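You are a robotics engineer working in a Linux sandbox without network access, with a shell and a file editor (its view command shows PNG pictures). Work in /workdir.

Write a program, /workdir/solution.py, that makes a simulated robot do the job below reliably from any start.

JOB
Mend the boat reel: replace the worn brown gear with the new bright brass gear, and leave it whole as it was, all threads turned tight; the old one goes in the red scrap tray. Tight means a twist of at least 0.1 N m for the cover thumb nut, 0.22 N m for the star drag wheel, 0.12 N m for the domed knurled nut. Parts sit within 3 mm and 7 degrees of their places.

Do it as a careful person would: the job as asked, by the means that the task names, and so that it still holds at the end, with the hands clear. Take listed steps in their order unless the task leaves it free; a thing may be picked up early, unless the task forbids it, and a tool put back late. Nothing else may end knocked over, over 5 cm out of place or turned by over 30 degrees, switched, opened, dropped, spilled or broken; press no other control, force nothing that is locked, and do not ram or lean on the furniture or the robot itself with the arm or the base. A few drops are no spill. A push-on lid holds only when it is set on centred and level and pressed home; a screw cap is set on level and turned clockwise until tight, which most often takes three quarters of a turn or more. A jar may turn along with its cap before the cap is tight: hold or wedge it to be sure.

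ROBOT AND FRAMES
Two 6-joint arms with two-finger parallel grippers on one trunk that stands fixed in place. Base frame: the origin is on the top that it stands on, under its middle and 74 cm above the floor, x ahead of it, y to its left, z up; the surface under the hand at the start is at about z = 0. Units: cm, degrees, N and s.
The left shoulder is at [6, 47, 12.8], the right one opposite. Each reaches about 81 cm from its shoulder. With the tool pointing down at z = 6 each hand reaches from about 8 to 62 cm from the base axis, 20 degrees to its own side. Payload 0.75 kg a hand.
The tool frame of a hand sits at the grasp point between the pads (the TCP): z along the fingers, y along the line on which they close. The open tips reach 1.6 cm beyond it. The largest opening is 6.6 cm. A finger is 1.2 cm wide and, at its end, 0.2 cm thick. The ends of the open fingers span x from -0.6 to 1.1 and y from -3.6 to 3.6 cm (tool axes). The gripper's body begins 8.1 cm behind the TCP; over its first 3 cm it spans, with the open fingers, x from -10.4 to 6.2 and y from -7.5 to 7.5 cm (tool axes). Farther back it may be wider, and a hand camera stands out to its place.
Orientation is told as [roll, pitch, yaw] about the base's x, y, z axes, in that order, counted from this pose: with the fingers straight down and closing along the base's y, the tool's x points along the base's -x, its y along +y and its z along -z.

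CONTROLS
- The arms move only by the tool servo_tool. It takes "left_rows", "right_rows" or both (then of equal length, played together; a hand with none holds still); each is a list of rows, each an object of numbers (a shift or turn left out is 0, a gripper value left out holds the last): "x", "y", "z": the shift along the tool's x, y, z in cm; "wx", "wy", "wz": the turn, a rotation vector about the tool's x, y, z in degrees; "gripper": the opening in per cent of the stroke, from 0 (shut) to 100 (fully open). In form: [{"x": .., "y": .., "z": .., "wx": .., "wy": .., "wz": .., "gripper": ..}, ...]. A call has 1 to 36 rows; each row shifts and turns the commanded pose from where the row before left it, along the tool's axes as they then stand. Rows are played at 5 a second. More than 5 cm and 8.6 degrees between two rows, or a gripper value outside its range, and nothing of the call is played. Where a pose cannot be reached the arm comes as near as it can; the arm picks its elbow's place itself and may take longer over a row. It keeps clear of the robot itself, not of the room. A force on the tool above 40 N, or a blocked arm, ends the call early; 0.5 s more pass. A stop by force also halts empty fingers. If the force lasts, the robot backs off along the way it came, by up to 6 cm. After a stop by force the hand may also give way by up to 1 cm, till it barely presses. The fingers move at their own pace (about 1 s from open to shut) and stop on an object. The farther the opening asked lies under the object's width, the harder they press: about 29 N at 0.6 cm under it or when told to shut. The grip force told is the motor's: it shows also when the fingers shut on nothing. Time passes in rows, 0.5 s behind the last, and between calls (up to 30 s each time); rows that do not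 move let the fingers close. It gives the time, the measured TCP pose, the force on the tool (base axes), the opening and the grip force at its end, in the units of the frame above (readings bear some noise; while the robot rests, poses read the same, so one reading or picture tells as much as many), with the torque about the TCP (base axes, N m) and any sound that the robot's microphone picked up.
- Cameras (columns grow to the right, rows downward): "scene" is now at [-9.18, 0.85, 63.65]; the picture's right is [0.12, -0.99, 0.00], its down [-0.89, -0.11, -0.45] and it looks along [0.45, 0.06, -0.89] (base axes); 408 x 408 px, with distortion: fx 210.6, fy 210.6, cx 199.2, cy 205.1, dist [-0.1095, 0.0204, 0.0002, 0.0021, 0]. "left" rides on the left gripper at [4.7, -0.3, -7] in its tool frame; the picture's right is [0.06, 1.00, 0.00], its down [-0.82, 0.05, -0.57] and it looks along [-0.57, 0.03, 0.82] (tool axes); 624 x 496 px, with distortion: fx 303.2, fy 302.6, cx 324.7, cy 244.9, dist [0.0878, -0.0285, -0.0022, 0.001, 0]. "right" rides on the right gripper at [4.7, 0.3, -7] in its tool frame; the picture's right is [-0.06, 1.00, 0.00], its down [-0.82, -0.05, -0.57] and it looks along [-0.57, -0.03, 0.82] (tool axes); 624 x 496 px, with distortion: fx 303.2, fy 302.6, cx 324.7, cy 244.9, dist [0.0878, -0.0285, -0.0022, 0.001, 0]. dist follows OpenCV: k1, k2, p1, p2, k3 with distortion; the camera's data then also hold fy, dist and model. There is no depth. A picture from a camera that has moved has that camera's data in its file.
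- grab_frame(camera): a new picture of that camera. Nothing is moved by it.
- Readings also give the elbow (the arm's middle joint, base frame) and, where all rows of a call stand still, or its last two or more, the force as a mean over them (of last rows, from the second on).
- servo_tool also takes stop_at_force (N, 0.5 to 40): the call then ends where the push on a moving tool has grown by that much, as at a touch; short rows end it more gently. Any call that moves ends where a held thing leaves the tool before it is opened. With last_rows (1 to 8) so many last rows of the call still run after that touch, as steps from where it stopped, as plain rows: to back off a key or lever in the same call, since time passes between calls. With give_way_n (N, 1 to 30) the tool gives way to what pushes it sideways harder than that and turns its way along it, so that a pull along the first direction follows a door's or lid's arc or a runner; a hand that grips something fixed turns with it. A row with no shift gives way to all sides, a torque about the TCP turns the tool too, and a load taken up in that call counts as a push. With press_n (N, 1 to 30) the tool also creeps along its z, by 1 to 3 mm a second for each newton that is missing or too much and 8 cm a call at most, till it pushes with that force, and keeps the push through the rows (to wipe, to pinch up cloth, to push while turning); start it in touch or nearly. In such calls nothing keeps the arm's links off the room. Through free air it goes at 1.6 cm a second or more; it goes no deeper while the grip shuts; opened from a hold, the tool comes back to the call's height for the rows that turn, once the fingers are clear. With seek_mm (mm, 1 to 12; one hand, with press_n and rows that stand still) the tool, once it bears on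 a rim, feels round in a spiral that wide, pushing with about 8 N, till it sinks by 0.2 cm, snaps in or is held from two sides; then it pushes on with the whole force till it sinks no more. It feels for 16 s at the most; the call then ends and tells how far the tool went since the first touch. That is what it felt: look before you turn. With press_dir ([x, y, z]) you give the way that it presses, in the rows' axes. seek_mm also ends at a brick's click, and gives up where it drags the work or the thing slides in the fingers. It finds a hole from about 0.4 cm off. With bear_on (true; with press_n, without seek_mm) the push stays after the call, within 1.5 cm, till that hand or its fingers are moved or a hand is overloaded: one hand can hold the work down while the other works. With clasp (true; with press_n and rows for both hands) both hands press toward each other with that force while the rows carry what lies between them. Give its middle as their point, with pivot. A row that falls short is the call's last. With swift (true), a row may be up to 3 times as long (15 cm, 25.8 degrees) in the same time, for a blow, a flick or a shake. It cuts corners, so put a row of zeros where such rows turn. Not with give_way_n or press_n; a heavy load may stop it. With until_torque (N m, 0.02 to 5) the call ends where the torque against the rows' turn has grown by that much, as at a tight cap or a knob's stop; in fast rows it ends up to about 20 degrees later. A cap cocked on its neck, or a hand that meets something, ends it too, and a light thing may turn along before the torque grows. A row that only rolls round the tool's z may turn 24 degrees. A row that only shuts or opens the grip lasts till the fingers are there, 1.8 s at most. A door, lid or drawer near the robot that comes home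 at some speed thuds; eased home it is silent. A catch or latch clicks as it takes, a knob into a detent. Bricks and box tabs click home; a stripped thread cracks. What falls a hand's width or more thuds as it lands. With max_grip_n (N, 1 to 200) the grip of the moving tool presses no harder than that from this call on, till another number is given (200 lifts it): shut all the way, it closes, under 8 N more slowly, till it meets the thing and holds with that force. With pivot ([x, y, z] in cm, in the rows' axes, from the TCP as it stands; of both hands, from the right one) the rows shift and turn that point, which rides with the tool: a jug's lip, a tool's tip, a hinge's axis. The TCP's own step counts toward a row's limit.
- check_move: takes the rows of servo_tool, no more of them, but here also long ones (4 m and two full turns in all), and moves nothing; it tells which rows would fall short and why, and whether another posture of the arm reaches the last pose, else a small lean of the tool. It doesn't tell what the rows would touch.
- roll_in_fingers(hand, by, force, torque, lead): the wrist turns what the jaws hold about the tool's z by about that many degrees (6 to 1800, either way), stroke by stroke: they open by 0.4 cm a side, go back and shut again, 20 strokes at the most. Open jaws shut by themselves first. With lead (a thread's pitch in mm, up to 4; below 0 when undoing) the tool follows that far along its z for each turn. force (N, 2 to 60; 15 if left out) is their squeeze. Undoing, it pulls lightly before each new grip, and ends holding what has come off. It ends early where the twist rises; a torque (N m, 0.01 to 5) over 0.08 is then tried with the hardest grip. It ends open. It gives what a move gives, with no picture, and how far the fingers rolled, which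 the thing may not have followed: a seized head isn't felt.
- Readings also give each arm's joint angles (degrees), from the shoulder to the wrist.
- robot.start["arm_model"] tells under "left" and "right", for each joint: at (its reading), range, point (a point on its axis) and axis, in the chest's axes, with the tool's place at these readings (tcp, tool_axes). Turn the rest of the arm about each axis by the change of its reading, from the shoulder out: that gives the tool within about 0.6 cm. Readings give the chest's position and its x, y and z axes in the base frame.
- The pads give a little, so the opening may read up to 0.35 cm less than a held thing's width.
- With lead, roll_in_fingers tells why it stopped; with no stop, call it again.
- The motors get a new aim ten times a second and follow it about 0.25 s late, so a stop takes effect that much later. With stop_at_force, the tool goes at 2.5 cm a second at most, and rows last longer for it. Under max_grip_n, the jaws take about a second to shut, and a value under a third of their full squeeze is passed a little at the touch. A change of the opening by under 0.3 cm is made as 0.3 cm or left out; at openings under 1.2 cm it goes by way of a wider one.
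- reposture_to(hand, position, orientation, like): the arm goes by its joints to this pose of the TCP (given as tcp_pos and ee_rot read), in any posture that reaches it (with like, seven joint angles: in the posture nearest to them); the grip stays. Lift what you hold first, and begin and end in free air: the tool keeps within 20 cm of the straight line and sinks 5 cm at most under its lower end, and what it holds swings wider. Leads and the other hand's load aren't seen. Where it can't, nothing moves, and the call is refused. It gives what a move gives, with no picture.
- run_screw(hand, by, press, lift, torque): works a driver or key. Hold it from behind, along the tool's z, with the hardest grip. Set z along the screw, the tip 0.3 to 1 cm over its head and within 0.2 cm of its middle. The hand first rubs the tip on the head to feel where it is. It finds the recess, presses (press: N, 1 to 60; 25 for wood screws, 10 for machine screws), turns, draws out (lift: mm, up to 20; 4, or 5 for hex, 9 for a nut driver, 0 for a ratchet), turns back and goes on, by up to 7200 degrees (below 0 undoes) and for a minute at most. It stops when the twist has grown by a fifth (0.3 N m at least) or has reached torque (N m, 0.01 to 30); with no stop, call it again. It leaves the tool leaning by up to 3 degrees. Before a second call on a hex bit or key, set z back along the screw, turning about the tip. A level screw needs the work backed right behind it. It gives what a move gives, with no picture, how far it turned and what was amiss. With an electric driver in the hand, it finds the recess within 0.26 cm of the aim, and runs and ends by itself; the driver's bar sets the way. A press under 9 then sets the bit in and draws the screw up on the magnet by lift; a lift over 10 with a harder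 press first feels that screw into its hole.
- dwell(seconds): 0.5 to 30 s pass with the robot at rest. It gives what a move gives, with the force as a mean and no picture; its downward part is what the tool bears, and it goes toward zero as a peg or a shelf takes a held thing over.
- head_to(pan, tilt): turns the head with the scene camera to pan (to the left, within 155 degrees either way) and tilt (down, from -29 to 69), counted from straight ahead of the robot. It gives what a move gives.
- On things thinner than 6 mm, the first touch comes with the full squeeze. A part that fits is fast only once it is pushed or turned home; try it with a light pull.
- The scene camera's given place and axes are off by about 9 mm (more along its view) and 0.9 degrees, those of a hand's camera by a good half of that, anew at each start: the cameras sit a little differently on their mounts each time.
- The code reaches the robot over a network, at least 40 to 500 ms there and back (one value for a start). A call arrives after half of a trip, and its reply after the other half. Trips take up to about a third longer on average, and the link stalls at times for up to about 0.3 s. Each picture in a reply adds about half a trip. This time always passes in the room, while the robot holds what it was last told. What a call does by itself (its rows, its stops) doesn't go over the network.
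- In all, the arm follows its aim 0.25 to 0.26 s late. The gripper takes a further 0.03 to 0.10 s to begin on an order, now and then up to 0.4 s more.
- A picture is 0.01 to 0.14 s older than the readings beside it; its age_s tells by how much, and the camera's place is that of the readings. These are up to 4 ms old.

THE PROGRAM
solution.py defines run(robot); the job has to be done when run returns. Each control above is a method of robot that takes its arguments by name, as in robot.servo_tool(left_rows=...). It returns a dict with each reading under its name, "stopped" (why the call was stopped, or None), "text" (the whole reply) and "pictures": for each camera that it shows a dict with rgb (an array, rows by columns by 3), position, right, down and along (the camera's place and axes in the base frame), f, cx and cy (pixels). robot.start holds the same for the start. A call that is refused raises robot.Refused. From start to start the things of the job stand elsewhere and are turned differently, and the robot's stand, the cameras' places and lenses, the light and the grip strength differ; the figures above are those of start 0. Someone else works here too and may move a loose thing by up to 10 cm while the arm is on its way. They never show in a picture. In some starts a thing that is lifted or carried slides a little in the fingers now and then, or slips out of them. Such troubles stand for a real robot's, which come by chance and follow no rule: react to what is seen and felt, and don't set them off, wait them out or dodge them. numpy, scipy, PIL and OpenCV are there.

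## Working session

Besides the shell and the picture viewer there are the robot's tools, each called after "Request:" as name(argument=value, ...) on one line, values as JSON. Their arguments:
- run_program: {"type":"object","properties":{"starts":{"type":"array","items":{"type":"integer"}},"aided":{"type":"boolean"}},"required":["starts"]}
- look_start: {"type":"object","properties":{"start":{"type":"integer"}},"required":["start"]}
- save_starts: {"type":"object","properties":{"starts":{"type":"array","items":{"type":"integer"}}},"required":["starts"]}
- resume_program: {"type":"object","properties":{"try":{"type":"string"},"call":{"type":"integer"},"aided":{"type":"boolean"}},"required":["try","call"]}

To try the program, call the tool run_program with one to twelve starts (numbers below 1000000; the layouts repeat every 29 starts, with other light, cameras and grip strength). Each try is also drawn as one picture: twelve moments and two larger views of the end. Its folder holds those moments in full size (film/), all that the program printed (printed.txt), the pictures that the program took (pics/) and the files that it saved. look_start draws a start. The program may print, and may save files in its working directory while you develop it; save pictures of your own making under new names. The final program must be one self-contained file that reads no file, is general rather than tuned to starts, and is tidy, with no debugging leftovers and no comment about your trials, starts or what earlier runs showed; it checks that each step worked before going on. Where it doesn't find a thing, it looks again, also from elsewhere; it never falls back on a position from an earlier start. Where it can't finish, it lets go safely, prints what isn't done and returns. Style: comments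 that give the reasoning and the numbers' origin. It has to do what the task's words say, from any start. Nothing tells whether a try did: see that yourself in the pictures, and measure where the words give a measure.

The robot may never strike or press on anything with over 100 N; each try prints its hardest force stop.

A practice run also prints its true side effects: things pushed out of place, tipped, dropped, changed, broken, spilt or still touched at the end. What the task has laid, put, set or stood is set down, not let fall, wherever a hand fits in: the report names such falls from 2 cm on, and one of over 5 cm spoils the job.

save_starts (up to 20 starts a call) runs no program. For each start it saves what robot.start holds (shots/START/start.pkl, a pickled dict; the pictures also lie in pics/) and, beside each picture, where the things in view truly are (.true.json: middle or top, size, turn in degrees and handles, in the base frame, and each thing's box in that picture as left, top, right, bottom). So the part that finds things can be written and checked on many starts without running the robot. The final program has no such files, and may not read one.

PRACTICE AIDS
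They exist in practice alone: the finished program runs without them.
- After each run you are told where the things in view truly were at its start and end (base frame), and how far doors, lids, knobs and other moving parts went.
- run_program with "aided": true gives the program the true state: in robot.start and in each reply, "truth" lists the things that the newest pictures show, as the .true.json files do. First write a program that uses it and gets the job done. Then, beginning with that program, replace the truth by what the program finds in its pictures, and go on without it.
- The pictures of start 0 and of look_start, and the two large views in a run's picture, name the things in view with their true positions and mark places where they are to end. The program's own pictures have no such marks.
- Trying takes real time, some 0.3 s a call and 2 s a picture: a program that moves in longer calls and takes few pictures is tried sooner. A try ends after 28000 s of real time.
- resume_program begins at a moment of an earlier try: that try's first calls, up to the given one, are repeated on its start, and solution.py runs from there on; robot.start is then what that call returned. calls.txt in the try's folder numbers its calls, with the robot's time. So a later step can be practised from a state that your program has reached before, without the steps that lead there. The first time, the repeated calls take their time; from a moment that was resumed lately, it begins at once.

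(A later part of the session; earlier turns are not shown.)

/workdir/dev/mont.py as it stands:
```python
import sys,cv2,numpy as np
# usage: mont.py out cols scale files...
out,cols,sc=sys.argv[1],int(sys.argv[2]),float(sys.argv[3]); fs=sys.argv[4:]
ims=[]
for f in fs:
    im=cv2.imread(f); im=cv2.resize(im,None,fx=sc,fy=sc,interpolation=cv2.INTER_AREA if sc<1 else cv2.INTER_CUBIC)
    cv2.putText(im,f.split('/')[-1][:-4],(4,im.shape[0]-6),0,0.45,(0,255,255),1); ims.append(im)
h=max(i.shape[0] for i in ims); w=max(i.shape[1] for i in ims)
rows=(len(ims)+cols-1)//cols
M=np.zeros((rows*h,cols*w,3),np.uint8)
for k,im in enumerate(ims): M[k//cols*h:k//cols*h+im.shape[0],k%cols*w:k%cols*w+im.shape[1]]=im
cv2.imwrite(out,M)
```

```bash
cd /workdir && cat src/b_arm.py src/h_run.py
```

```text
# ----------------------------------------------------------------------------
# One arm: kinematics, moves and the fight against joint friction
# ----------------------------------------------------------------------------

STROKE = 6.6                    # largest opening
JOINTS = [0, 1, 3, 4, 5, 6]     # the third of the seven readings is a dummy
WRIST = np.eye(6)[5]
WRIST_RANGE = 170.0             # of 175 degrees either way
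# A joint starts to move only when its command leads it by half of this (measured with
# small steps to and fro; the lower figures, so that a correction never overshoots).
DEAD_BAND = np.radians([0.3, 1.7, 0.4, 0.25, 0.1, 0.1])
GIVE = np.radians(15)           # twice what a joint gives under the heaviest load of this job
HAND = 20.0                     # from the wrist to the TCP
REACH = 59.0                    # from the shoulder to the wrist; stretched out it is 60.6
TRAVEL = 20.0                   # at this height of the TCP every held part clears the reel
APPROACH = 4.0                  # so far before its grip the fingertips are clear of every part


def post_at(height):
    """The head's post stands on the origin; the pictures show it leaning back above the chest."""
    return np.array([-0.4 * max(height - 13, 0), 0, height])


def off_post(place):
    """Pushed out so far that at the travel height the hand can turn all round there."""
    away = (place - post_at(TRAVEL + 7)) * [1, 1, 0]
    return place + unit(away) * max(17 - np.linalg.norm(away), 0)


class Trouble(Exception):
    """A step did not work."""


class NoRoom(Trouble):
    """The hand does not fit in there; nothing has moved."""


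class Arm:
    """All poses are those of the arm's model with its joint offsets corrected."""

    def __init__(self, robot, side):
        self.robot, self.side = robot, side
        self.sign = 1 if side == "left" else -1
        self.reply = robot.start
        model = robot.start["arm_model"][side]
        self.senses = np.array([1, 1, 1, 1, 1, self.sign])     # the right wrist reads the other way round
        self.zero = np.radians(model["at"])[JOINTS] * self.senses
        self.limits = np.radians(np.array(model["range"])[JOINTS] + [6, -6])
        self.limits[4, 0] = np.radians(15)      # a straight wrist would make the forearm whirl
        self.points = np.array(model["point"])[JOINTS]
        self.axes = unit(np.array(model["axis"])[JOINTS]) * self.senses[:, None]
        self.tool = pose(model["tcp"], nearest_rotation(np.array(model["tool_axes"]).T))
        self.chest = pose(robot.start["chest position"])
        self.offsets, self.frame = np.zeros(6), pose()
        self.take(robot.start)
        self.aim = self.joints.copy()
        self.pushed = np.zeros(6)

    def read(self, name):
        return np.array(self.reply[f"{self.side}_{name}"])

    @property
    def pose(self):
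        return self.forward(self.joints + self.offsets)

    @property
    def shoulder(self):
        return apply(self.frame @ self.chest, self.points[1])

    @property
    def wrist(self):
        return np.degrees(self.joints[5])

    @property
    def width(self):
        return float(self.read("gripper_width"))

    @property
    def thrust(self):
        """The force against the fingers' tips; friction alone makes up to 9 N of it either way."""
        return -float(self.read("wrist_force") @ self.pose[:3, 2])

    def take(self, reply):
        """Keep a reply. The pose is told more finely than the joints, so solve for these."""
        self.reply = reply
        turn = Rotation.from_euler("xyz", self.read("ee_rot"), degrees=True).as_matrix()
        told = pose(self.read("tcp_pos"), turn @ FINGERS_DOWN)
        self.joints = self.solve(self.frame @ told, np.radians(self.read("joint angles"))[JOINTS] * self.senses)

    def forward(self, joints, jacobian=False):
        m, axes, points = self.frame @ self.chest, [], []
        for axis, point, angle in zip(self.axes, self.points, joints - self.zero):
            axes.append(m[:3, :3] @ axis)
            points.append(apply(m, point))
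            turn = rot(axis * angle)
            m = m @ pose(point - turn @ point, turn)
        m = m @ self.tool
        if jacobian:
            return m, np.hstack([np.cross(axes, m[:3, 3] - np.array(points)), axes]).T
        return m

    def solve(self, goal, joints):
        """Damped inverse kinematics; a radian counts as the hand's length."""
        joints = joints.copy()
        for _ in range(40):
            m, jac = self.forward(joints, True)
            jac[3:] *= HAND
            miss = np.r_[goal[:3, 3] - m[:3, 3], HAND * rotvec(goal @ inv(m))]
            if np.abs(miss).max() < 1e-3:
                break
            step = np.linalg.solve(jac.T @ jac + 0.05 * np.eye(6), jac.T @ miss)
            joints += step * min(1, 0.4 / np.abs(step).max())
        return joints

    def joints_for(self, goal):
        """Start from the first posture, swung toward the goal, so that the elbow stays up."""
        seed, here = self.zero.copy(), self.forward(self.zero)
        seed[0] += self.axes[0, 2] * np.radians(self.natural_yaw(goal[:3, 3]) - self.natural_yaw(here[:3, 3]))
        seed[5] += np.radians(wrap(yaw_of(goal) - yaw_of(self.forward(seed))))
        return self.solve(goal, seed) - self.offsets

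    def natural_yaw(self, place):
        """The hand's yaw there when the wrist is in the middle of its range."""
        away = np.asarray(place)[:2] - self.shoulder[:2]
        return np.degrees(np.arctan2(away[1], away[0]))

    def wrist_at(self, goal):
        return wrap(yaw_of(goal) - self.natural_yaw(goal[:3, 3]))

    def down_at(self, place, wrist):
        return hand_down(place, self.natural_yaw(place) + wrist)

    def within_reach(self, goal):
        """The pose drawn in level toward the shoulder, as far as that is needed."""
        away = apply(goal, (0, 0, -HAND)) - self.shoulder
        excess = np.linalg.norm(away[:2]) - np.sqrt(REACH ** 2 - away[2] ** 2)
        return pose(-max(excess, 0) * unit(away * [1, 1, 0])) @ goal

    def reaches(self, goal):
        joints, (low, high) = self.joints_for(goal)[:5], self.limits[:5].T
        return np.allclose(self.within_reach(goal), goal) and bool(((low < joints) & (joints < high)).all())

    def can_go(self, goal):
        """Asks the robot, which knows where its own body is."""
        rows = self.rows_for(self.path_to(*self.way_to(goal), step=20, turn=30, roll=45))
        return "fall short" not in self.robot.check_move(**{f"{self.side}_rows": rows})["text"]

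    def can_take(self, goal):
        return self.reaches(goal) and self.reaches(backed(goal, APPROACH)) and self.can_go(goal)

    def rows_for(self, path):
        poses = [self.forward(joints) for joints in [self.aim, *path]]
        steps = [to_six(inv(a) @ b) for a, b in zip(poses, poses[1:])]
        keys = ("x", "y", "z", "wx", "wy", "wz")
        return [dict(zip(keys, map(float, [*step[:3], *np.degrees(step[3:])]))) for step in steps]

    def play(self, path, opening=None, **options):
        """Play a list of commanded joint positions; tells why it was stopped, if it was."""
        for first in range(0, len(path), 36):
            rows = self.rows_for(path[first:first + 36])
            if opening is not None:
                rows[0]["gripper"] = float(np.clip(100 * opening / STROKE, 0, 100))
            self.take(self.robot.servo_tool(**{f"{self.side}_rows": rows}, **options))
            for joints in path[first:first + 36]:
                self.aim, self.pushed = joints, np.clip(self.pushed + joints - self.aim, -DEAD_BAND / 2, DEAD_BAND / 2)
            astray = "out of reach" in self.reply["text"] or np.abs(self.aim - self.joints).max() > GIVE
            stopped = self.reply["stopped"] or ("out of reach" if astray else None)
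            if stopped:
                self.forget_aim()
                return stopped
        return None

    def forget_aim(self):
        self.aim, self.pushed = self.joints.copy(), np.zeros(6)

    def commands_for(self, stops):
        """A joint that has to turn back gets the slack of its dead band added."""
        path, lead = [], self.pushed
        for before, stop in zip([self.joints, *stops], stops):
            lead = np.clip(lead + 4 * (stop - before), -DEAD_BAND / 2, DEAD_BAND / 2)
            path.append(self.aim + stop - self.joints + lead - self.pushed)
        return path

    def path_to(self, *goals, step=2.5, turn=5.0, roll=23.0):
        """Commands that take the hand along straight lines through the goals."""
        stops = [self.joints]
        for goal in goals:
            # The wrist goes the way round that its range allows, and big rolls come first.
            spin = wrap(self.joints_for(goal)[5], 2 * np.pi) - stops[-1][5]
            if abs(spin) > np.radians(30):
                stops += [stops[-1] + WRIST * spin * share for share in shares(np.degrees(spin) / roll)]
            start = self.forward(stops[-1] + self.offsets)
            shift, swing = goal[:3, 3] - start[:3, 3], rotvec(inv(start) @ goal)
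            for share in shares(max(np.linalg.norm(shift) / step, np.degrees(np.linalg.norm(swing)) / turn)):
                between = pose(start[:3, 3] + share * shift, start[:3, :3] @ rot(share * swing))
                stops.append(self.solve(between, stops[-1] + self.offsets) - self.offsets)
        return self.commands_for(stops[1:])

    def move(self, *goals, **pace):
        return self.play(self.path_to(*map(self.within_reach, goals), **pace))

    def way_up(self, start):
        """Poses from there up to the travel height; the hand comes level on the last stretch."""
        poses = [raised(start, by) for by in np.arange(5, TRAVEL - 4 - start[2, 3], 5)]
        poses.append(hand_down(off_post(np.r_[start[:2, 3], max(TRAVEL, start[2, 3])]), yaw_of(start)))
        return [self.within_reach(m) for m in poses]

    def way_to(self, goal):
        """Up, round the head's post and down."""
        up, down = self.way_up(self.pose), self.way_up(goal)[::-1]
        worst = max(np.linspace(up[-1][:3, 3], down[0][:3, 3], 9), key=lambda place: spacing(place, off_post(place)))
        if spacing(worst, off_post(worst)) > 1:
            up.append(self.down_at(off_post(worst), np.clip(self.wrist_at(down[0]), -160, 160)))
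        return [self.within_reach(m) for m in [*up, *down, goal]]

    def travel(self, goal, roll=23.0):
        stopped = self.move(*self.way_to(goal), roll=roll)
        if stopped:
            raise Trouble(f"the {self.side} arm was stopped on its way ({stopped})")

    def small_step(self, shift, swing=(0, 0, 0)):
        """The shoulder, whose friction is by far the worst, is left at rest; the hand may lean a degree for it."""
        jac = self.forward(self.joints + self.offsets, True)[1] * [1, 0, 1, 1, 1, 1]
        weight = np.array([1, 1, 1, 2, 2, HAND])
        return np.linalg.lstsq(jac * weight[:, None], np.r_[shift, swing] * weight, rcond=None)[0]

    def nudge(self, goal):
        """Each small step scatters by half a millimetre, so only a part of the sideways error is corrected."""
        shift, swing = goal[:3, 3] - self.pose[:3, 3], rotvec(goal @ inv(self.pose))
        if np.linalg.norm(swing[:2]) > np.radians(1.3) or abs(swing[2]) > 0.1 or np.linalg.norm(shift) > 1:
            return self.move(goal)
        step = self.small_step(shift * [0.6, 0.6, 1], swing * [0.6, 0.6, 1])
        lead = np.clip(self.pushed + 4 * step, -DEAD_BAND / 2, DEAD_BAND / 2) * [1, 0, 1, 1, 1, 1]
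        stopped = self.play([self.aim + step + lead - self.pushed])
        if not stopped:
            self.pushed = lead
        return stopped

    def settle(self, goal, sideways=0.07, upward=0.12):
        """Work the hand onto the goal, but not against something that bears it."""
        for _ in range(8):
            if abs(self.thrust) > 14:
                goal = raised(goal, self.pose[2, 3] - goal[2, 3] + 0.1 * np.sign(self.thrust))
            miss = goal[:3, 3] - self.pose[:3, 3]
            turned = abs(wrap(yaw_of(goal) - yaw_of(self.pose))) > 1.5
            if np.linalg.norm(miss[:2]) < sideways and abs(miss[2]) < upward and not turned or self.nudge(goal):
                break

    def creep(self, goal, step=0.3, play=0.0, force=13.0, axes=None):
        """Go to the goal in small steps, along its z or that of these axes; False if that force holds it back.

        Friction alone may hold the hand back by a centimetre, so a lag says little. Sideways
        errors within `play` are left, so as not to fight a pin that guides the part."""
        rail = goal if axes is None else pose(goal[:3, 3], axes)

        def place():
            return apply(inv(rail), self.pose[:3, 3])

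        way, lag, free = -np.sign(place()[2]), 0.0, self.aim
        for _ in range(80):
            before = place()
            if -way * before[2] < 0.06:
                return True
            asked = np.clip(abs(before[2]), 0.12, 0.2 if lag > 0.25 else step)
            kept = before[:2] * min(1, play / (np.linalg.norm(before[:2]) + 1e-9))
            if self.nudge(pose(apply(rail, [*kept, before[2] + way * asked]), goal[:3, :3])):
                return False
            gone = way * (place()[2] - before[2])
            lag = 0.0 if gone > 0.5 * asked else lag + asked - gone
            if way * self.thrust > (force if lag else force + 8) or lag > 2:
                break
            if way * self.thrust < 10 and not lag:
                free = self.aim
        log('blocked', round(way * self.thrust), round(lag, 2), round(place()[2], 2))  #D
        self.play([free])
        return False

    def spin(self, degrees, radius, step=23.0, **options):
        """Turn the wrist (positive undoes) while friction locks the other joints. With a radius,
        these carry the TCP round an upright axis that lies so far behind it along the tool's x."""
        degrees = np.clip(self.wrist + degrees, -WRIST_RANGE, WRIST_RANGE) - self.wrist
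        crank, step = radius * self.pose[:3, 0], min(step, 8) if radius else step     # only a pure roll may be faster
        stops = [self.joints + WRIST * angle + self.small_step(rot([0, 0, angle]) @ crank - crank)
                 for angle in np.radians(degrees) * shares(degrees / step)]
        return self.play(self.commands_for(stops), **options)

    def relax(self):
        """Centre the commands in the dead bands, so that nothing drives the arm on."""
        if np.abs(self.pushed[:5]).max() > 1e-6:
            self.play([self.aim - self.pushed])

    def grip(self, opening, **options):
        return self.play([self.aim], opening, **options)




def run(robot):
    job = Job(robot)
    steps = job.plan()
    try:
        job.find_reel()
        while steps:
            job.do(*steps[0])
            steps.pop(0)
    except Exception as trouble:        # whatever it is, the hands must still let go safely
        print(f"Stopped, because {trouble}.")
        print("Not done:", ", ".join(f"{step.__name__} the {part.name}" for step, part in steps))
    job.leave()
```

```bash
cd /workdir && cat src/d_models.py src/a_geom.py; cat dev/t_ramp.py dev/main.py
```

```text
# ----------------------------------------------------------------------------
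# The reel and its parts. All sizes were measured in close-up pictures.
# The reel's frame lies on the bench under the shaft, with y toward the studs;
# a part's frame lies at its foot, on the axis of its hole.
# ----------------------------------------------------------------------------

STUDS = [(2.1, 4.13), (-2.1, 4.13)]
SPOOL = (0, 2.51)
SHAFT_TOP, STUD_TOP = 15.6, 11.5
PITCH = 0.1     # of all the threads


def drum(stuff, z0, z1, radius, top=None, at=(0, 0), edges="bts", corners=32, **options):
    return Solid(stuff, z0, z1, circle(radius, at, corners), circle(top or radius, at, corners), edges, **options)


def ring(z, radius, at=(0, 0), edges="T"):
    """The rim of a hole or washer, on a top ("T") or an underside ("B")."""
    return drum("ring", z - 0.01, z, radius, at=at, edges=edges, corners=int(8 + 16 * radius))


def cover_plan(inset):
    points = np.vstack([circle(2.37 - inset, corners=96)] + [circle(0.78 - inset, at) for at in STUDS])
    hull = cv2.convexHull(points.astype(np.float32))[:, 0].astype(float)
    hull = np.vstack([hull, hull[:1]])
    way = np.r_[0, np.cumsum(np.linalg.norm(np.diff(hull, axis=0), axis=1))]
    marks = np.arange(80) * way[-1] / 80
    return np.c_[np.interp(marks, way, hull[:, 0]), np.interp(marks, way, hull[:, 1])]


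FRAME = [Solid("cream", 0, 1.15, box(-6.22, 9.29, -4.34, 9.36), edges="bt", per_side=20),
         Solid("cream", 1.15, 8.2, box(5.5, 8.41, 0.92, 4.1), edges="ts", per_side=6, per_upright=6),
         drum("steel", 1.15, 7.94, 4.85, at=SPOOL, edges="", corners=16),
         drum("maroon", 7.94, 8.4, 4.94, at=SPOOL, edges="bt", corners=96),
         drum("brass", 8.4, 13.9, 0.5, edges="ts", corners=20, per_upright=12),
         drum("steel", 13.9, 15.3, 0.31, edges="s", corners=20, per_upright=5)]
FRAME += [drum("steel", 10.7, 11.4, 0.25, at=at, edges="s", corners=12) for at in STUDS]

DOME = [drum("brass", -0.05, 1.25, 1.02, edges="Bts", per_upright=5), drum("brass", 1.25, 1.5, 1.02, 0.6, edges="ts"),
        ring(-0.05, 0.42, edges="B")]
NUT = [drum("steel", 0.27, 1.37, 1.01, edges="BTs"), ring(1.37, 0.29),
       drum("hub", 0, 0.27, 0.51, edges="B", corners=20), ring(0, 0.27, edges="B")]
SLEEVE = [drum("white", 0, 2.4, 0.9, edges="BTs", per_upright=6), ring(2.4, 0.54), ring(0, 0.54, edges="B")]
HANDLE = [Solid("steel", 0.3, 0.48, box(-0.6, 0.6, -5.82, 5.82), edges="bt", per_side=24),
          drum("steel", 0, 0.57, 0.91, edges="bT"), ring(0.57, 0.33)]
HANDLE += [drum("black", *sizes, at=(0, y), edges=edges, corners=20) for y in (5.13, -5.13)
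           for sizes, edges in (((1.06, 2.86, 0.77, 1.04), "bts"), ((2.86, 3.3, 1.04, 0.86), "ts"))]
KNOB_GRIPS = [hand_down((0, y, 3.9), yaw) for y in (5.13, -5.13) for yaw in (0, 180)]     # to stand it up
STAR = [Solid("brass", 0.11, 0.86, np.array([[0.7, -0.58], [2.91, -0.29], [2.91, 0.29], [0.7, 0.58]]),
              edges="bt", per_side=6).moved(upright(yaw=72 * k - 90)) for k in range(5)]
STAR += [drum("brass", 0, 1.04, 1.15, edges="bT"), ring(1.04, 0.67)]
COVER = [Solid("maroon", 0, 2.0, cover_plan(0), per_side=2), Solid("maroon", 2.0, 2.2, cover_plan(0.25), edges="t"),
         drum("steel", 2.2, 2.92, 1.43, edges="T"), ring(2.92, 0.97)] + [ring(2.2, 0.32, at) for at in STUDS]
WORN_GEAR = [drum("brown", 0, 0.97, 1.8, edges="Bt", corners=48), ring(0.99, 1.5),
             drum("hub", 0.97, 1.44, 1.02, edges="T"), ring(1.44, 0.54), ring(0, 0.54, edges="B")]
NEW_GEAR = [drum("teeth", 0, 1.0, 1.84, edges="T", corners=36), drum("hub", 1.0, 1.48, 0.99, edges="T"),
            ring(1.48, 0.57), drum("teeth", 0, 0.01, 1.78, edges="B", corners=36), ring(0, 0.57, edges="B")]


class Part:
    """A loose part: its shape, its seat on the reel, and how it is held.

    `grips` are poses of the hand in the part's frame, `width` is what the jaws read on it,
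    `period` the turn after which it looks the same (0 if it is round). A threaded part has
    a `thread` length, and has to be turned `tight` (N m). After a fall it may lie at one of its
    `leans`; a `reversible` part is as good upside down."""

    def __init__(self, name, solids, seat, grips, width, period=0, thread=0.0, tight=0.0,
                 leans=(0, 90, 180), reversible=False):
        self.name, self.solids, self.seat, self.width = name, solids, pose(seat), width
        self.period, self.thread, self.tight = period, thread, tight
        self.keyed = period >= 180      # it has to end up turned as it was
        self.lead = 0                   # but is put on so many degrees short of that
        self.grips = [upright(yaw=yaw) @ grip for yaw in np.arange(0, 360, period or 15) for grip in grips]
        self.crank = spacing(grips[0][:3, 3], 0)
        self.opening = min(STROKE, 1.15 * width + 0.9)
        self.pin_top = STUD_TOP if solids in (NUT, COVER) else SHAFT_TOP
        self.points = np.vstack([points for solid in solids for points in (solid.corners, solid.samples[:, :3])])
        self.middle = (self.points.min(0) + self.points.max(0)) / 2
        self.radius = np.linalg.norm((self.points - self.middle)[:, :2], axis=1).max()
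        self.turns, self.undone = 360 * thread / PITCH, 0.0     # degrees from the seat: to the thread's end, and now
        self.leans, self.flip, self.tumbled = leans, 180 if reversible else 360, False
        self.is_at("reel", self.seat)

    def attitudes(self, step):
        """The ways it may lie, at headings that many degrees apart, or 8 mm at its rim if that is less."""
        step = min(step, np.degrees(0.8 / self.radius))
        return [upright(yaw=yaw) @ pose(axes=rot([0, np.radians(lean), 0]))
                for lean in (self.leans if self.tumbled else [0])
                for yaw in np.arange(0, 360 if lean == 90 else self.period or 1, step if lean == 90 else min(step, 12))]

    @property
    def skew(self):
        """How far the fingers that hold it are pitched off its axis."""
        return wrap(np.degrees(np.arctan2(self.pose[0, 2], -self.pose[2, 2])), self.flip)

    def is_at(self, where, m):
        """Its pose is kept in the frame of the "reel" or the "hand"; in the base frame when it
        is on the "bench", and when it is "lost" (then it tells where it was last)."""
        self.where, self.pose = where, m

    def is_seen_at(self, m):
        """Of the poses on the bench that look alike, it is taken to have the one nearest to its last."""
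        alike = [m @ upright(yaw=yaw) for yaw in range(0, 360, self.period or 360)]
        self.is_at("bench", m if self.pose is None else max(alike, key=lambda m: np.trace(inv(self.pose) @ m)))


def reel_parts():
    """From the top down. The fingertips reach 1.6 cm beyond the TCP: each grip leaves them
    just clear of the part below. The star is taken by the tips of two arms; the line between
    them passes its axis by 0.6 cm, which is half a pad's width."""
    def at(*place, yaw=0):
        return [hand_down(place, yaw)]
    return [Part("domed nut", DOME, (0, 0, 14.5), at(0, 0, 1.9), 1.96, thread=0.6, tight=0.12),
            Part("handle", HANDLE, (0, 0, 13.9), at(0, -0.2, 1.6, yaw=-90), 1.72, 180, leans=(0, 90)),
            Part("star drag wheel", STAR, (0, 0, 12.7), at(0, -0.45, 1.6, yaw=90), 5.46, 72, 0.4, 0.22, (0,), True),
            Part("spacer sleeve", SLEEVE, (0, 0, 10.3), at(0, 0, 3.0), 1.68, leans=(0, 90), reversible=True),
            Part("far thumb nut", NUT, (*STUDS[0], 10.6), at(0, 0, 1.85), 1.85, thread=0.6, tight=0.1),
            Part("near thumb nut", NUT, (*STUDS[1], 10.6), at(0, 0, 1.85), 1.85, thread=0.6, tight=0.1),
            Part("cover", COVER, (0, 0, 8.4), at(0, 0.6, 2.3, yaw=-90) + at(0, 1.25, 2.3, yaw=90), 4.96, 360),
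            Part("worn gear", WORN_GEAR, (0, 0, 8.8), at(0, 0, 1.8), 3.7, reversible=True),
            Part("new gear", NEW_GEAR, (0, 0, 8.8), at(0, 0, 1.8), 3.7)]


"""Replace the worn drive gear of a boat reel.

The reel is stripped from the top down (domed nut, handle, star drag wheel, spacer sleeve,
two thumb nuts, cover) and the parts are laid on the bench. The worn gear goes into the
scrap tray, the new one onto the shaft, and the rest goes back in the reverse order. Each
thread is tightened by the twist that the wrist feels; last, the handle is turned to its place.

The parts fit their pins within a millimetre or so, while the arms' readings are off by
many times that. So a hand first finds its camera's place from its own fingers, and its
joints' offsets from several views of the reel. Before every close move it fits the known
outlines of the reel and of the held part to one picture, so that only their relative place
counts. A step that fails raises Trouble; the part is then sought again and the step repeated.
"""

from contextlib import suppress
from functools import lru_cache

import cv2
import numpy as np
from scipy.optimize import least_squares
from scipy.spatial.transform import Rotation

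# ----------------------------------------------------------------------------
# Poses: 4 x 4 matrices, lengths in cm
# ----------------------------------------------------------------------------

FINGERS_DOWN = np.diag([-1.0, 1.0, -1.0])


def unit(v):
    return v / (np.linalg.norm(v, axis=-1, keepdims=True) + 1e-12)


def spacing(points, place):
    """Level distance."""
    return np.linalg.norm((np.asarray(points) - place)[..., :2], axis=-1)


def rot(vector):
    return cv2.Rodrigues(np.asarray(vector, float))[0]


def rotvec(matrix):
    return Rotation.from_matrix(matrix[:3, :3]).as_rotvec()


def pose(place=(0, 0, 0), axes=np.eye(3)):
    m = np.eye(4)
    m[:3, :3], m[:3, 3] = axes, place
    return m


def inv(m):
    return pose(-m[:3, :3].T @ m[:3, 3], m[:3, :3].T)


def apply(m, points):
    return np.asarray(points, float) @ m[:3, :3].T + m[:3, 3]


def from_six(six):
    return pose(six[:3], rot(six[3:]))


def to_six(m):
    return np.r_[m[:3, 3], rotvec(m)]


def upright(place=(0, 0, 0), yaw=0.0):
    return pose(place, rot([0, 0, np.radians(yaw)]))


def hand_down(place, yaw=0.0):
    return upright(place, yaw) @ pose(axes=FINGERS_DOWN)


def raised(m, by):
    return pose((0, 0, by)) @ m


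def backed(m, by):
    return m @ pose((0, 0, -by))


def yaw_of(m):
    """Heading of the y axis, which an upright part and a downward hand share."""
    return np.degrees(np.arctan2(-m[0, 1], m[1, 1]))


def lean_of(m):
    return np.degrees(np.arccos(np.clip(m[2, 2], -1, 1)))


def settled(m):
    """The nearest attitude in which a thing lies still: upright, on its side or upside down."""
    over = np.radians(wrap(lean_of(m), 90))
    return pose(axes=rot(over * unit(np.cross(m[:3, 2], [0, 0, 1]))) @ m[:3, :3])


def wrap(angle, period=360.0):
    return (angle + period / 2) % period - period / 2


def shares(steps):
    """Even fractions up to 1, in more than that many steps."""
    return np.linspace(0, 1, int(abs(steps)) + 2)[1:]


def nearest_rotation(matrix):
    u, _, vt = np.linalg.svd(matrix)
    return u @ vt


def yaw_true(job,part):
    h=job.hand; h.robot.grab_frame(camera=h.side); c=apply(h.reel,part.seat[:3,3])
    T=[t for t in job.robot.truth or [] if 'centre' in t and KEYS[part.name] in t['name']]
    if not T: return None
    y=min(T,key=lambda t:spacing(np.array(t['centre']),c))['yaw']
    return int(wrap(y-PUT.get(part.name,0)))
PUT={}
def curve(job,part,ks,tag):
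    h=job.hand; out=[]
    for k in ks:
        b=h.wrist; h.spin(k,part.crank,4); T=float(h.read('wrist_torque')[2]); out.append((yaw_true(job,part),round(100*T)))
        part.undone+=h.wrist-b; part.pose=part.pose@upright(yaw=h.wrist-b)
    log('CURVE',tag,part.name,' '.join(f'{b}:{c}' for b,c in out))
_po=Job.put_on
def po(s,part):
    _po(s,part)
    if part.thread: PUT.pop(part.name,0); PUT[part.name]=yaw_true(s,part)
Job.put_on=po
_t=Job.turn; YS=[]
def turn(s,part,*a,**k):
    r=_t(s,part,*a,**k)
    if part.name in PUT and part.undone<90: YS.append(f"{yaw_true(s,part)}/{round(k.get('until_torque',0),2)}{'*' if r else ''}")
    return r
Job.turn=turn
def flush(part,tag): log('CURVE',tag,part.name,' '.join(YS)); YS.clear()
_so=Job.screw_on
def so(s,part):
    _so(s,part); flush(part,f"on (grip {s.hand.read('gripper_force')})")
    if part.period:
        for tw in (0.4,0.45,0.5,0.55):
            s.regrip(part,60); s.turn(part,-24,2,until_torque=tw); YS.append(f'w{s.hand.width}')
        flush(part,'more'); s.regrip(part,20); curve(s,part,[3]+[4]*9,'undo')
Job.screw_on=so
def run(robot):
    robot=Spy(robot); job=Job(robot); job.find_reel()
    try:
        for k,(step,part) in list(enumerate(job.plan()))[:14]:
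            save_job(job,k); log('STEP',step.__name__,part.name); job.do(step,part)
            if k==11:
                for p in job.stack[5:3:-1]:
                    job.reach_round(p,40); job.turn(p,-36,2,until_torque=.18); job.turn(p,-14,1); flush(p,'again')
                    job.hand.grip(p.opening); job.hand.close_on(p); curve(job,p,[3]+[4]*10,'undo'); curve(job,p,[-4]*12,'do'); job.withdraw(p)
    finally: dump()
LAST=99
def run(robot):
    robot=Spy(robot)
    if 'STATE_BYTES' in globals(): S=pickle.loads(STATE_BYTES); job=load_job(robot,S); k0=S['k']
    else: job=Job(robot); job.find_reel(); k0=0
    try:
        for k,(step,part) in list(enumerate(job.plan()))[k0:LAST]:
            save_job(job,k); log('STEP',step.__name__,part.name); job.do(step,part)
        save_job(job,k+1); job.leave(); log('DONE'); print('DONE')
    except Exception as t: import traceback; log(traceback.format_exc()); log('GAVE UP',t); print('GAVE UP',t)
    finally: dump()
```

```bash
cd /workdir && grep -n "cover" runs/088_start4019/log.txt | head -30; grep -n TROUBLE runs/088_start4019/log.txt | cut -c1-260 | head -30
```

```text
111:[397] STEP remove cover
113:[400] onpin p0400 cover 0.86 [-0.    0.    0.02 -0.02  0.06  0.17] TRUE [27.0, 1.0, 9.9] y-90 t0
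114:[427] lift cover True 4.96 [-8.6 14.5 -7.2]
115:[427] spot cover [10.  23.5  0. ] 1.3
119:[435] onpin p0435 cover 0.29 [ 0.    0.    0.24 -0.7   0.37 -0.07] TRUE [27.5, -1.9, 12.9] y-33 t60
120:[435] search cover p0435 [(0.62, array([36.03, -6.17,  3.32]), 180)] TRUE [27.5, -1.9, 12.9] y-33 t60
121:[439] onpin p0439 cover 0.34 [-0.    0.   -0.06 -0.43 -0.49 -0.11] TRUE [27.5, -1.9, 12.9] y-33 t60
122:[439] search cover p0439 [(0.62, array([36.03, -6.17,  3.32]), 180)] TRUE [27.5, -1.9, 12.9] y-33 t60
123:[443] onpin p0443 cover 0.23 [-0.   -0.    0.03  0.29 -0.28 -0.1 ] TRUE [27.5, -1.9, 12.9] y-33 t60
124:[443] search cover p0443 [(0.71, array([30.45,  2.84, 11.32]), 180)] TRUE [27.5, -1.9, 12.9] y-33 t60
125:[446] search cover scene [(0.84, array([31.16, -0.96, 11.32]), 180)] TRUE [27.5, -1.9, 12.9] y-33 t60
127:[450] onbench p0450 cover 0.37 0.0 [28.61  0.6  11.87] lean 154 TRUE [27.5, -1.9, 12.9] y-33 t60
128:[450] TROUBLE the cover is not where it was
129:[456] onpin p0456 cover 0.26 [-0.    0.01  0.82 -1.45 -0.38  0.39] TRUE [27.5, -1.9, 12.9] y-33 t60
130:[456] search cover p0456 [(0.82, array([36.77, -1.57,  4.07]), 180)] TRUE [27.5, -1.9, 12.9] y-33 t60
139:[485] onpin p0485 cover 0.3 [ 0.    0.    0.03 -0.11  0.68 -0.29] TRUE [27.5, -1.9, 12.9] y-33 t60
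140:[485] search cover p0485 [(0.88, array([36.77, -1.57,  4.07]), 180)] TRUE [27.5, -1.9, 12.9] y-33 t60
149:[514] onpin p0514 cover 0.27 [ 0.    0.    0.1  -0.64  0.82 -0.19] TRUE [27.5, -1.9, 12.9] y-33 t60
150:[514] search cover p0514 [(0.82, array([26.94,  1.92, 11.28]), 90)] TRUE [27.5, -1.9, 12.9] y-33 t60
152:[518] onbench p0518 cover 0.49 0.0 [27.54  4.31 10.41] lean 93 TRUE [27.5, -1.9, 12.9] y-33 t60
153:[518] TROUBLE there is no room for the hand at the cover
154:[524] onpin p0524 cover 0.27 [ 0.    0.    0.01  0.12  0.91 -0.34] TRUE [27.5, -1.9, 12.9] y-33 t60
155:[524] search cover p0524 [(0.88, array([27.39,  2.38, 10.5 ]), 93)] TRUE [27.5, -1.9, 12.9] y-33 t60
157:[528] onbench p0528 cover 0.38 0.0 [27.78  4.4   9.91] lean 180 TRUE [27.5, -1.9, 12.9] y-33 t60
159:[531] onbench p0531 cover 0.17 0.0 [28.1   2.23 11.42] lean 90 TRUE [27.5, -1.9, 12.9] y-33 t60
160:[531] TROUBLE the cover is not where it was
161:[537] onpin p0537 cover 0.28 [-0.   -0.    0.08 -0.38  0.36 -0.28] TRUE [27.5, -1.9, 12.9] y-33 t60
162:[537] search cover p0537 [(0.78, array([27.16,  2.69, 12.69]), 180)] TRUE [27.5, -1.9, 12.9] y-33 t60
171:[566] onpin p0566 cover 0.31 [ 0.    0.    0.08 -0.15  0.49 -0.23] TRUE [27.5, -1.9, 12.9] y-33 t60
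172:[566] search cover p0566 [(0.88, array([27.16,  2.69, 12.69]), 180)] TRUE [27.5, -1.9, 12.9] y-33 t60
118:[429] TROUBLE the left arm was stopped on its way (stopped in row 10 (left hand): the force on the tool passed its limit at 40 N (the readings are from after the stop); the commanded pose is now the measured one)
128:[450] TROUBLE the cover is not where it was
138:[478] TROUBLE the right camera does not make out the reel
148:[507] TROUBLE the right camera does not make out the reel
153:[518] TROUBLE there is no room for the hand at the cover
160:[531] TROUBLE the cover is not where it was
170:[559] TROUBLE the right camera does not make out the reel
180:[588] TROUBLE the right camera does not make out the reel
190:[617] TROUBLE the right camera does not make out the reel
200:[646] TROUBLE the right camera does not make out the reel
210:[675] TROUBLE the right camera does not make out the reel
220:[704] TROUBLE the right camera does not make out the reel
230:[733] TROUBLE the right camera does not make out the reel
245:[772] TROUBLE the right camera does not make out the reel
```

```bash
cd /workdir && sed -n 1,20p runs/088_start4019/log.txt | cut -c1-220; sed -n 108,119p runs/088_start4019/log.txt | cut -c1-260; sed -n 396,432p runs/088_start4019/calls.txt | cut -c1-260; ls runs/088_start4019 | grep -v "^p0" ; cat dev/spy.py 2>/dev/null | head -80; ls dev
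```

```text
[13] cam left 0.9913232104121475 [  4.41  -0.58  -6.5  -28.1  -26.44  83.31]
[15] calib p0015 0.9 [-1.4  -0.18 -0.4  -0.36  3.37 -0.65] [-0.   -0.07 -0.18 -3.18 -0.8   0.01] [27.69  0.15 -0.52]
[17] calib p0017 0.92 [ 0.19  0.17 -0.06  0.1   0.01  0.04] [ 0.   -0.57  0.46 -3.16 -0.97  1.23] [27.9   0.54  0.72]
[19] calib p0019 0.9 [ 0.15 -0.03  0.07 -0.19  0.08 -0.24] [-0.   -0.28  0.06 -3.23 -0.81  1.57] [28.06  0.47  0.95]
[21] calib p0021 0.88 [ 0.08 -0.15  0.04 -0.12  0.1   0.07] [-0.   -0.4   0.25 -3.27 -0.88  1.61] [28.08  0.49  1.01]
[23] calib p0023 0.9 [-0.03  0.11  0.06 -0.15 -0.07 -0.02] [-0.   -0.39  0.26 -3.26 -0.88  1.64] [28.07  0.52  1.03]
[23] CHECKPOINT 0 t 32.4
[23] STEP remove domed nut
[26] reel p0026 0.89 [ 0.01 -0.04  0.07 -0.06 -0.07 -0.08]
[26] onpin p0026 domed nut 1.0 [ 0.   -0.   -0.01 -0.15  0.07 -0.  ] TRUE [27.0, -0.3, 15.3] y-90 t0
[36] turn domed nut 30 30 {} Tz -0.03 w 1.98 [ 0.02 -0.01  1.92] 
[40] turn domed nut 321 351 {'until_torque': 0.12} Tz -0.03 w 1.95 [0.02 0.   1.95] 
[44] turn domed nut 321 672 {'until_torque': 0.12} Tz -0.11 w 1.96 [-0.02  0.06  2.06] 
[50] turn domed nut 321 993 {'until_torque': 0.12} Tz -0.03 w 1.98 [-0.01 -0.01  2.13] 
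[54] turn domed nut 321 1314 {'until_torque': 0.12} Tz -0.04 w 1.98 [-0.   -0.03  2.31] 
[58] turn domed nut 321 1635 {'until_torque': 0.12} Tz -0.05 w 1.96 [0.01 0.05 2.45] 
[62] turn domed nut 321 1956 {'until_torque': 0.12} Tz 0.01 w 1.95 [0.01 0.01 2.48] 
[66] turn domed nut 321 2278 {'until_torque': 0.12} Tz -0.02 w 1.95 [-0.02 -0.02  2.53] 
[68] lift domed nut True 1.95 [-5.6 13.7 -8.1]
[70] lift domed nut True 1.95 [-6.3 13.6 -8.5]
[396] laid near thumb nut [ 8.13 12.2  -0.34  0.05  0.12 20.78]
[397] onbench p0397 near thumb nut 0.6 0.0 [ 7.82 12.15  0.67] lean 0 TRUE [15.8, 19.1, 0.7] y-61 t0 [6.9, 11.4, 0.7] y-71 t0
[397] CHECKPOINT 6 t 633.5
[397] STEP remove cover
[400] reel p0400 0.92 [-0.07 -0.07  0.   -0.07  0.08 -0.06]
[400] onpin p0400 cover 0.86 [-0.    0.    0.02 -0.02  0.06  0.17] TRUE [27.0, 1.0, 9.9] y-90 t0
[427] lift cover True 4.96 [-8.6 14.5 -7.2]
[427] spot cover [10.  23.5  0. ] 1.3
[428] easiest 0.7 0 90
[429]    >> servo_tool {} stopped in row 10 (left hand): the force on the tool passed its limit at 40 N (the readings are from after the stop); the commanded pose is now the measured one
[429] TROUBLE the left arm was stopped on its way (stopped in row 10 (left hand): the force on the tool passed its limit at 40 N (the readings are from after the stop); the commanded pose is now the measured one)
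[435] onpin p0435 cover 0.29 [ 0.    0.    0.24 -0.7   0.37 -0.07] TRUE [27.5, -1.9, 12.9] y-33 t60
396 633.5 s servo_tool
397 633.7 s grab_frame
398 635.1 s servo_tool
399 640.6 s servo_tool
400 640.8 s grab_frame
401 642.0 s servo_tool
402 642.8 s servo_tool
403 643.7 s servo_tool
404 644.8 s servo_tool
405 645.6 s servo_tool
406 646.5 s servo_tool
407 647.3 s servo_tool
408 648.2 s servo_tool
409 649.9 s servo_tool
410 650.8 s servo_tool
411 651.6 s servo_tool
412 652.5 s servo_tool
413 653.9 s servo_tool
414 654.9 s servo_tool
415 655.8 s servo_tool
416 656.6 s servo_tool
417 657.5 s servo_tool
418 658.4 s servo_tool
419 659.2 s servo_tool
420 660.1 s servo_tool
421 660.9 s servo_tool
422 661.8 s servo_tool
423 662.7 s servo_tool
424 663.6 s servo_tool
425 664.4 s servo_tool
426 665.3 s servo_tool
427 666.2 s servo_tool
428 667.0 s check_move
429 669.5 s servo_tool
430 670.8 s servo_tool
431 672.5 s servo_tool
432 673.2 s check_move
calls.txt
film
film.png
log.txt
pics
printed.txt
rec.pkl
solution.py
state_0.pkl
state_1.pkl
state_2.pkl
state_3.pkl
state_4.pkl
state_5.pkl
state_6.pkl
ba.py
ba0.py
base0.py
base1.py
covers.py
crop.py
curves.py
depth.py
e1.py
e2.py
e3.py
e4.py
e5.py
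e6.py
ed.py
edge0.py
embed.py
f1.py
f2.py
f3.py
f4.py
f5.py
f6.py
f7.py
f8.py
f9.py
fing.py
g1.py
g2.py
g3.py
hooks.py
inhand.py
kin0.py
leads.py
lg.py
lib.py
m1.py
m2.py
main.py
main_short.py
mont.py
plot.py
poses.pkl
r1.py
r2.py
r3.py
reel0.py
s1.py
s2.py
s3.py
s4.py
sum.py
t_check.py
t_drop.py
t_foreign.py
t_handle.py
t_lean.py
t_locate.py
t_miss.py
t_moved.py
t_pad.py
t_quit.py
t_ramp.py
t_right.py
t_search.py
t_shape.py
t_shots.py
t_tight.py
tr.py
vis0.py
x0.py
x1.py
x2.py
x3.py
x4.py
x5.py
x6.py
x7.py
x8.py
x9.py
```

```bash
cd /workdir && python3 dev/mont.py m.png 3 1 runs/088_start4019/p0400.png runs/088_start4019/p0435.png runs/088_start4019/p0439.png runs/088_start4019/p0443.png runs/088_start4019/p0450.png runs/088_start4019/p0518.png; cat src/e_eye.py
```

```text
class Hand(Arm):
    """An arm with its camera."""

    def __init__(self, robot, side):
        super().__init__(robot, side)
        self.mount = None       # the camera's pose on the hand
        self.reel = None        # the reel's pose, as this arm's readings have it
        self.sightings = []

    def look(self):
        view = View(self.robot.grab_frame(camera=self.side)["pictures"][self.side])
        if self.mount is None:
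            self.mount = inv(self.pose) @ view.place
        view.place = self.pose @ self.mount
        view.screens = placed(finger_solids(self.width), inv(self.mount))
        return view

    def holds(self, part):
        return abs(self.width - part.width) < 0.4

    def reach_down(self, part, goal, *tolerances):
        """Lower the open fingers round the part; they may meet the ground just short of the goal."""
        if not self.creep(goal, 0.4):
            short = -apply(inv(goal), self.pose[:3, 3])[2]
            if short > 0.45:
                raise Trouble(f"the fingers do not get down round the {part.name}")
            goal = backed(goal, short)
        self.settle(goal, *tolerances)

    def close_on(self, part):
        self.relax()
        for _ in range(3):      # a call ends early when the part shifts into the grip
            if not self.play([self.aim] * 3, 0):
                break
        if not self.holds(part):
            raise Trouble(f"the fingers did not get hold of the {part.name}")

    def calibrate_camera(self):
        views, openings = [], []
        for opening in (1.6, 3.2, 4.8, STROKE):
            self.grip(opening)
            views.append(self.look())
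            openings.append(self.width)
        self.mount, quality = find_mount(views, openings, self.mount)
        return quality

    def calibrate_joints(self, reel):
        """Joint offsets (and the reel's place) that explain all sightings of the level reel."""
        def misses(x):
            parts = [x[:6] / np.radians(1.5)]
            for joints, m, firmness in self.sightings:
                miss = to_six(inv(upright([x[6], x[7], 0], x[8])) @ self.forward(joints + x[:6]) @ self.mount @ m)
                # What offsets cannot explain (play, sag) comes to 0.7 mm and 0.15 degrees.
                spread = np.linalg.inv(firmness) + np.diag(np.r_[[0.07] * 3, np.radians([0.15] * 3)] ** 2)
                parts.append(np.linalg.solve(np.linalg.cholesky(spread), miss))
            return np.concatenate(parts)
        x = least_squares(misses, np.r_[self.offsets, reel[:2, 3], yaw_of(reel)], loss="soft_l1", f_scale=2).x
        self.offsets = x[:6]
        return upright([x[6], x[7], 0], x[8])
```

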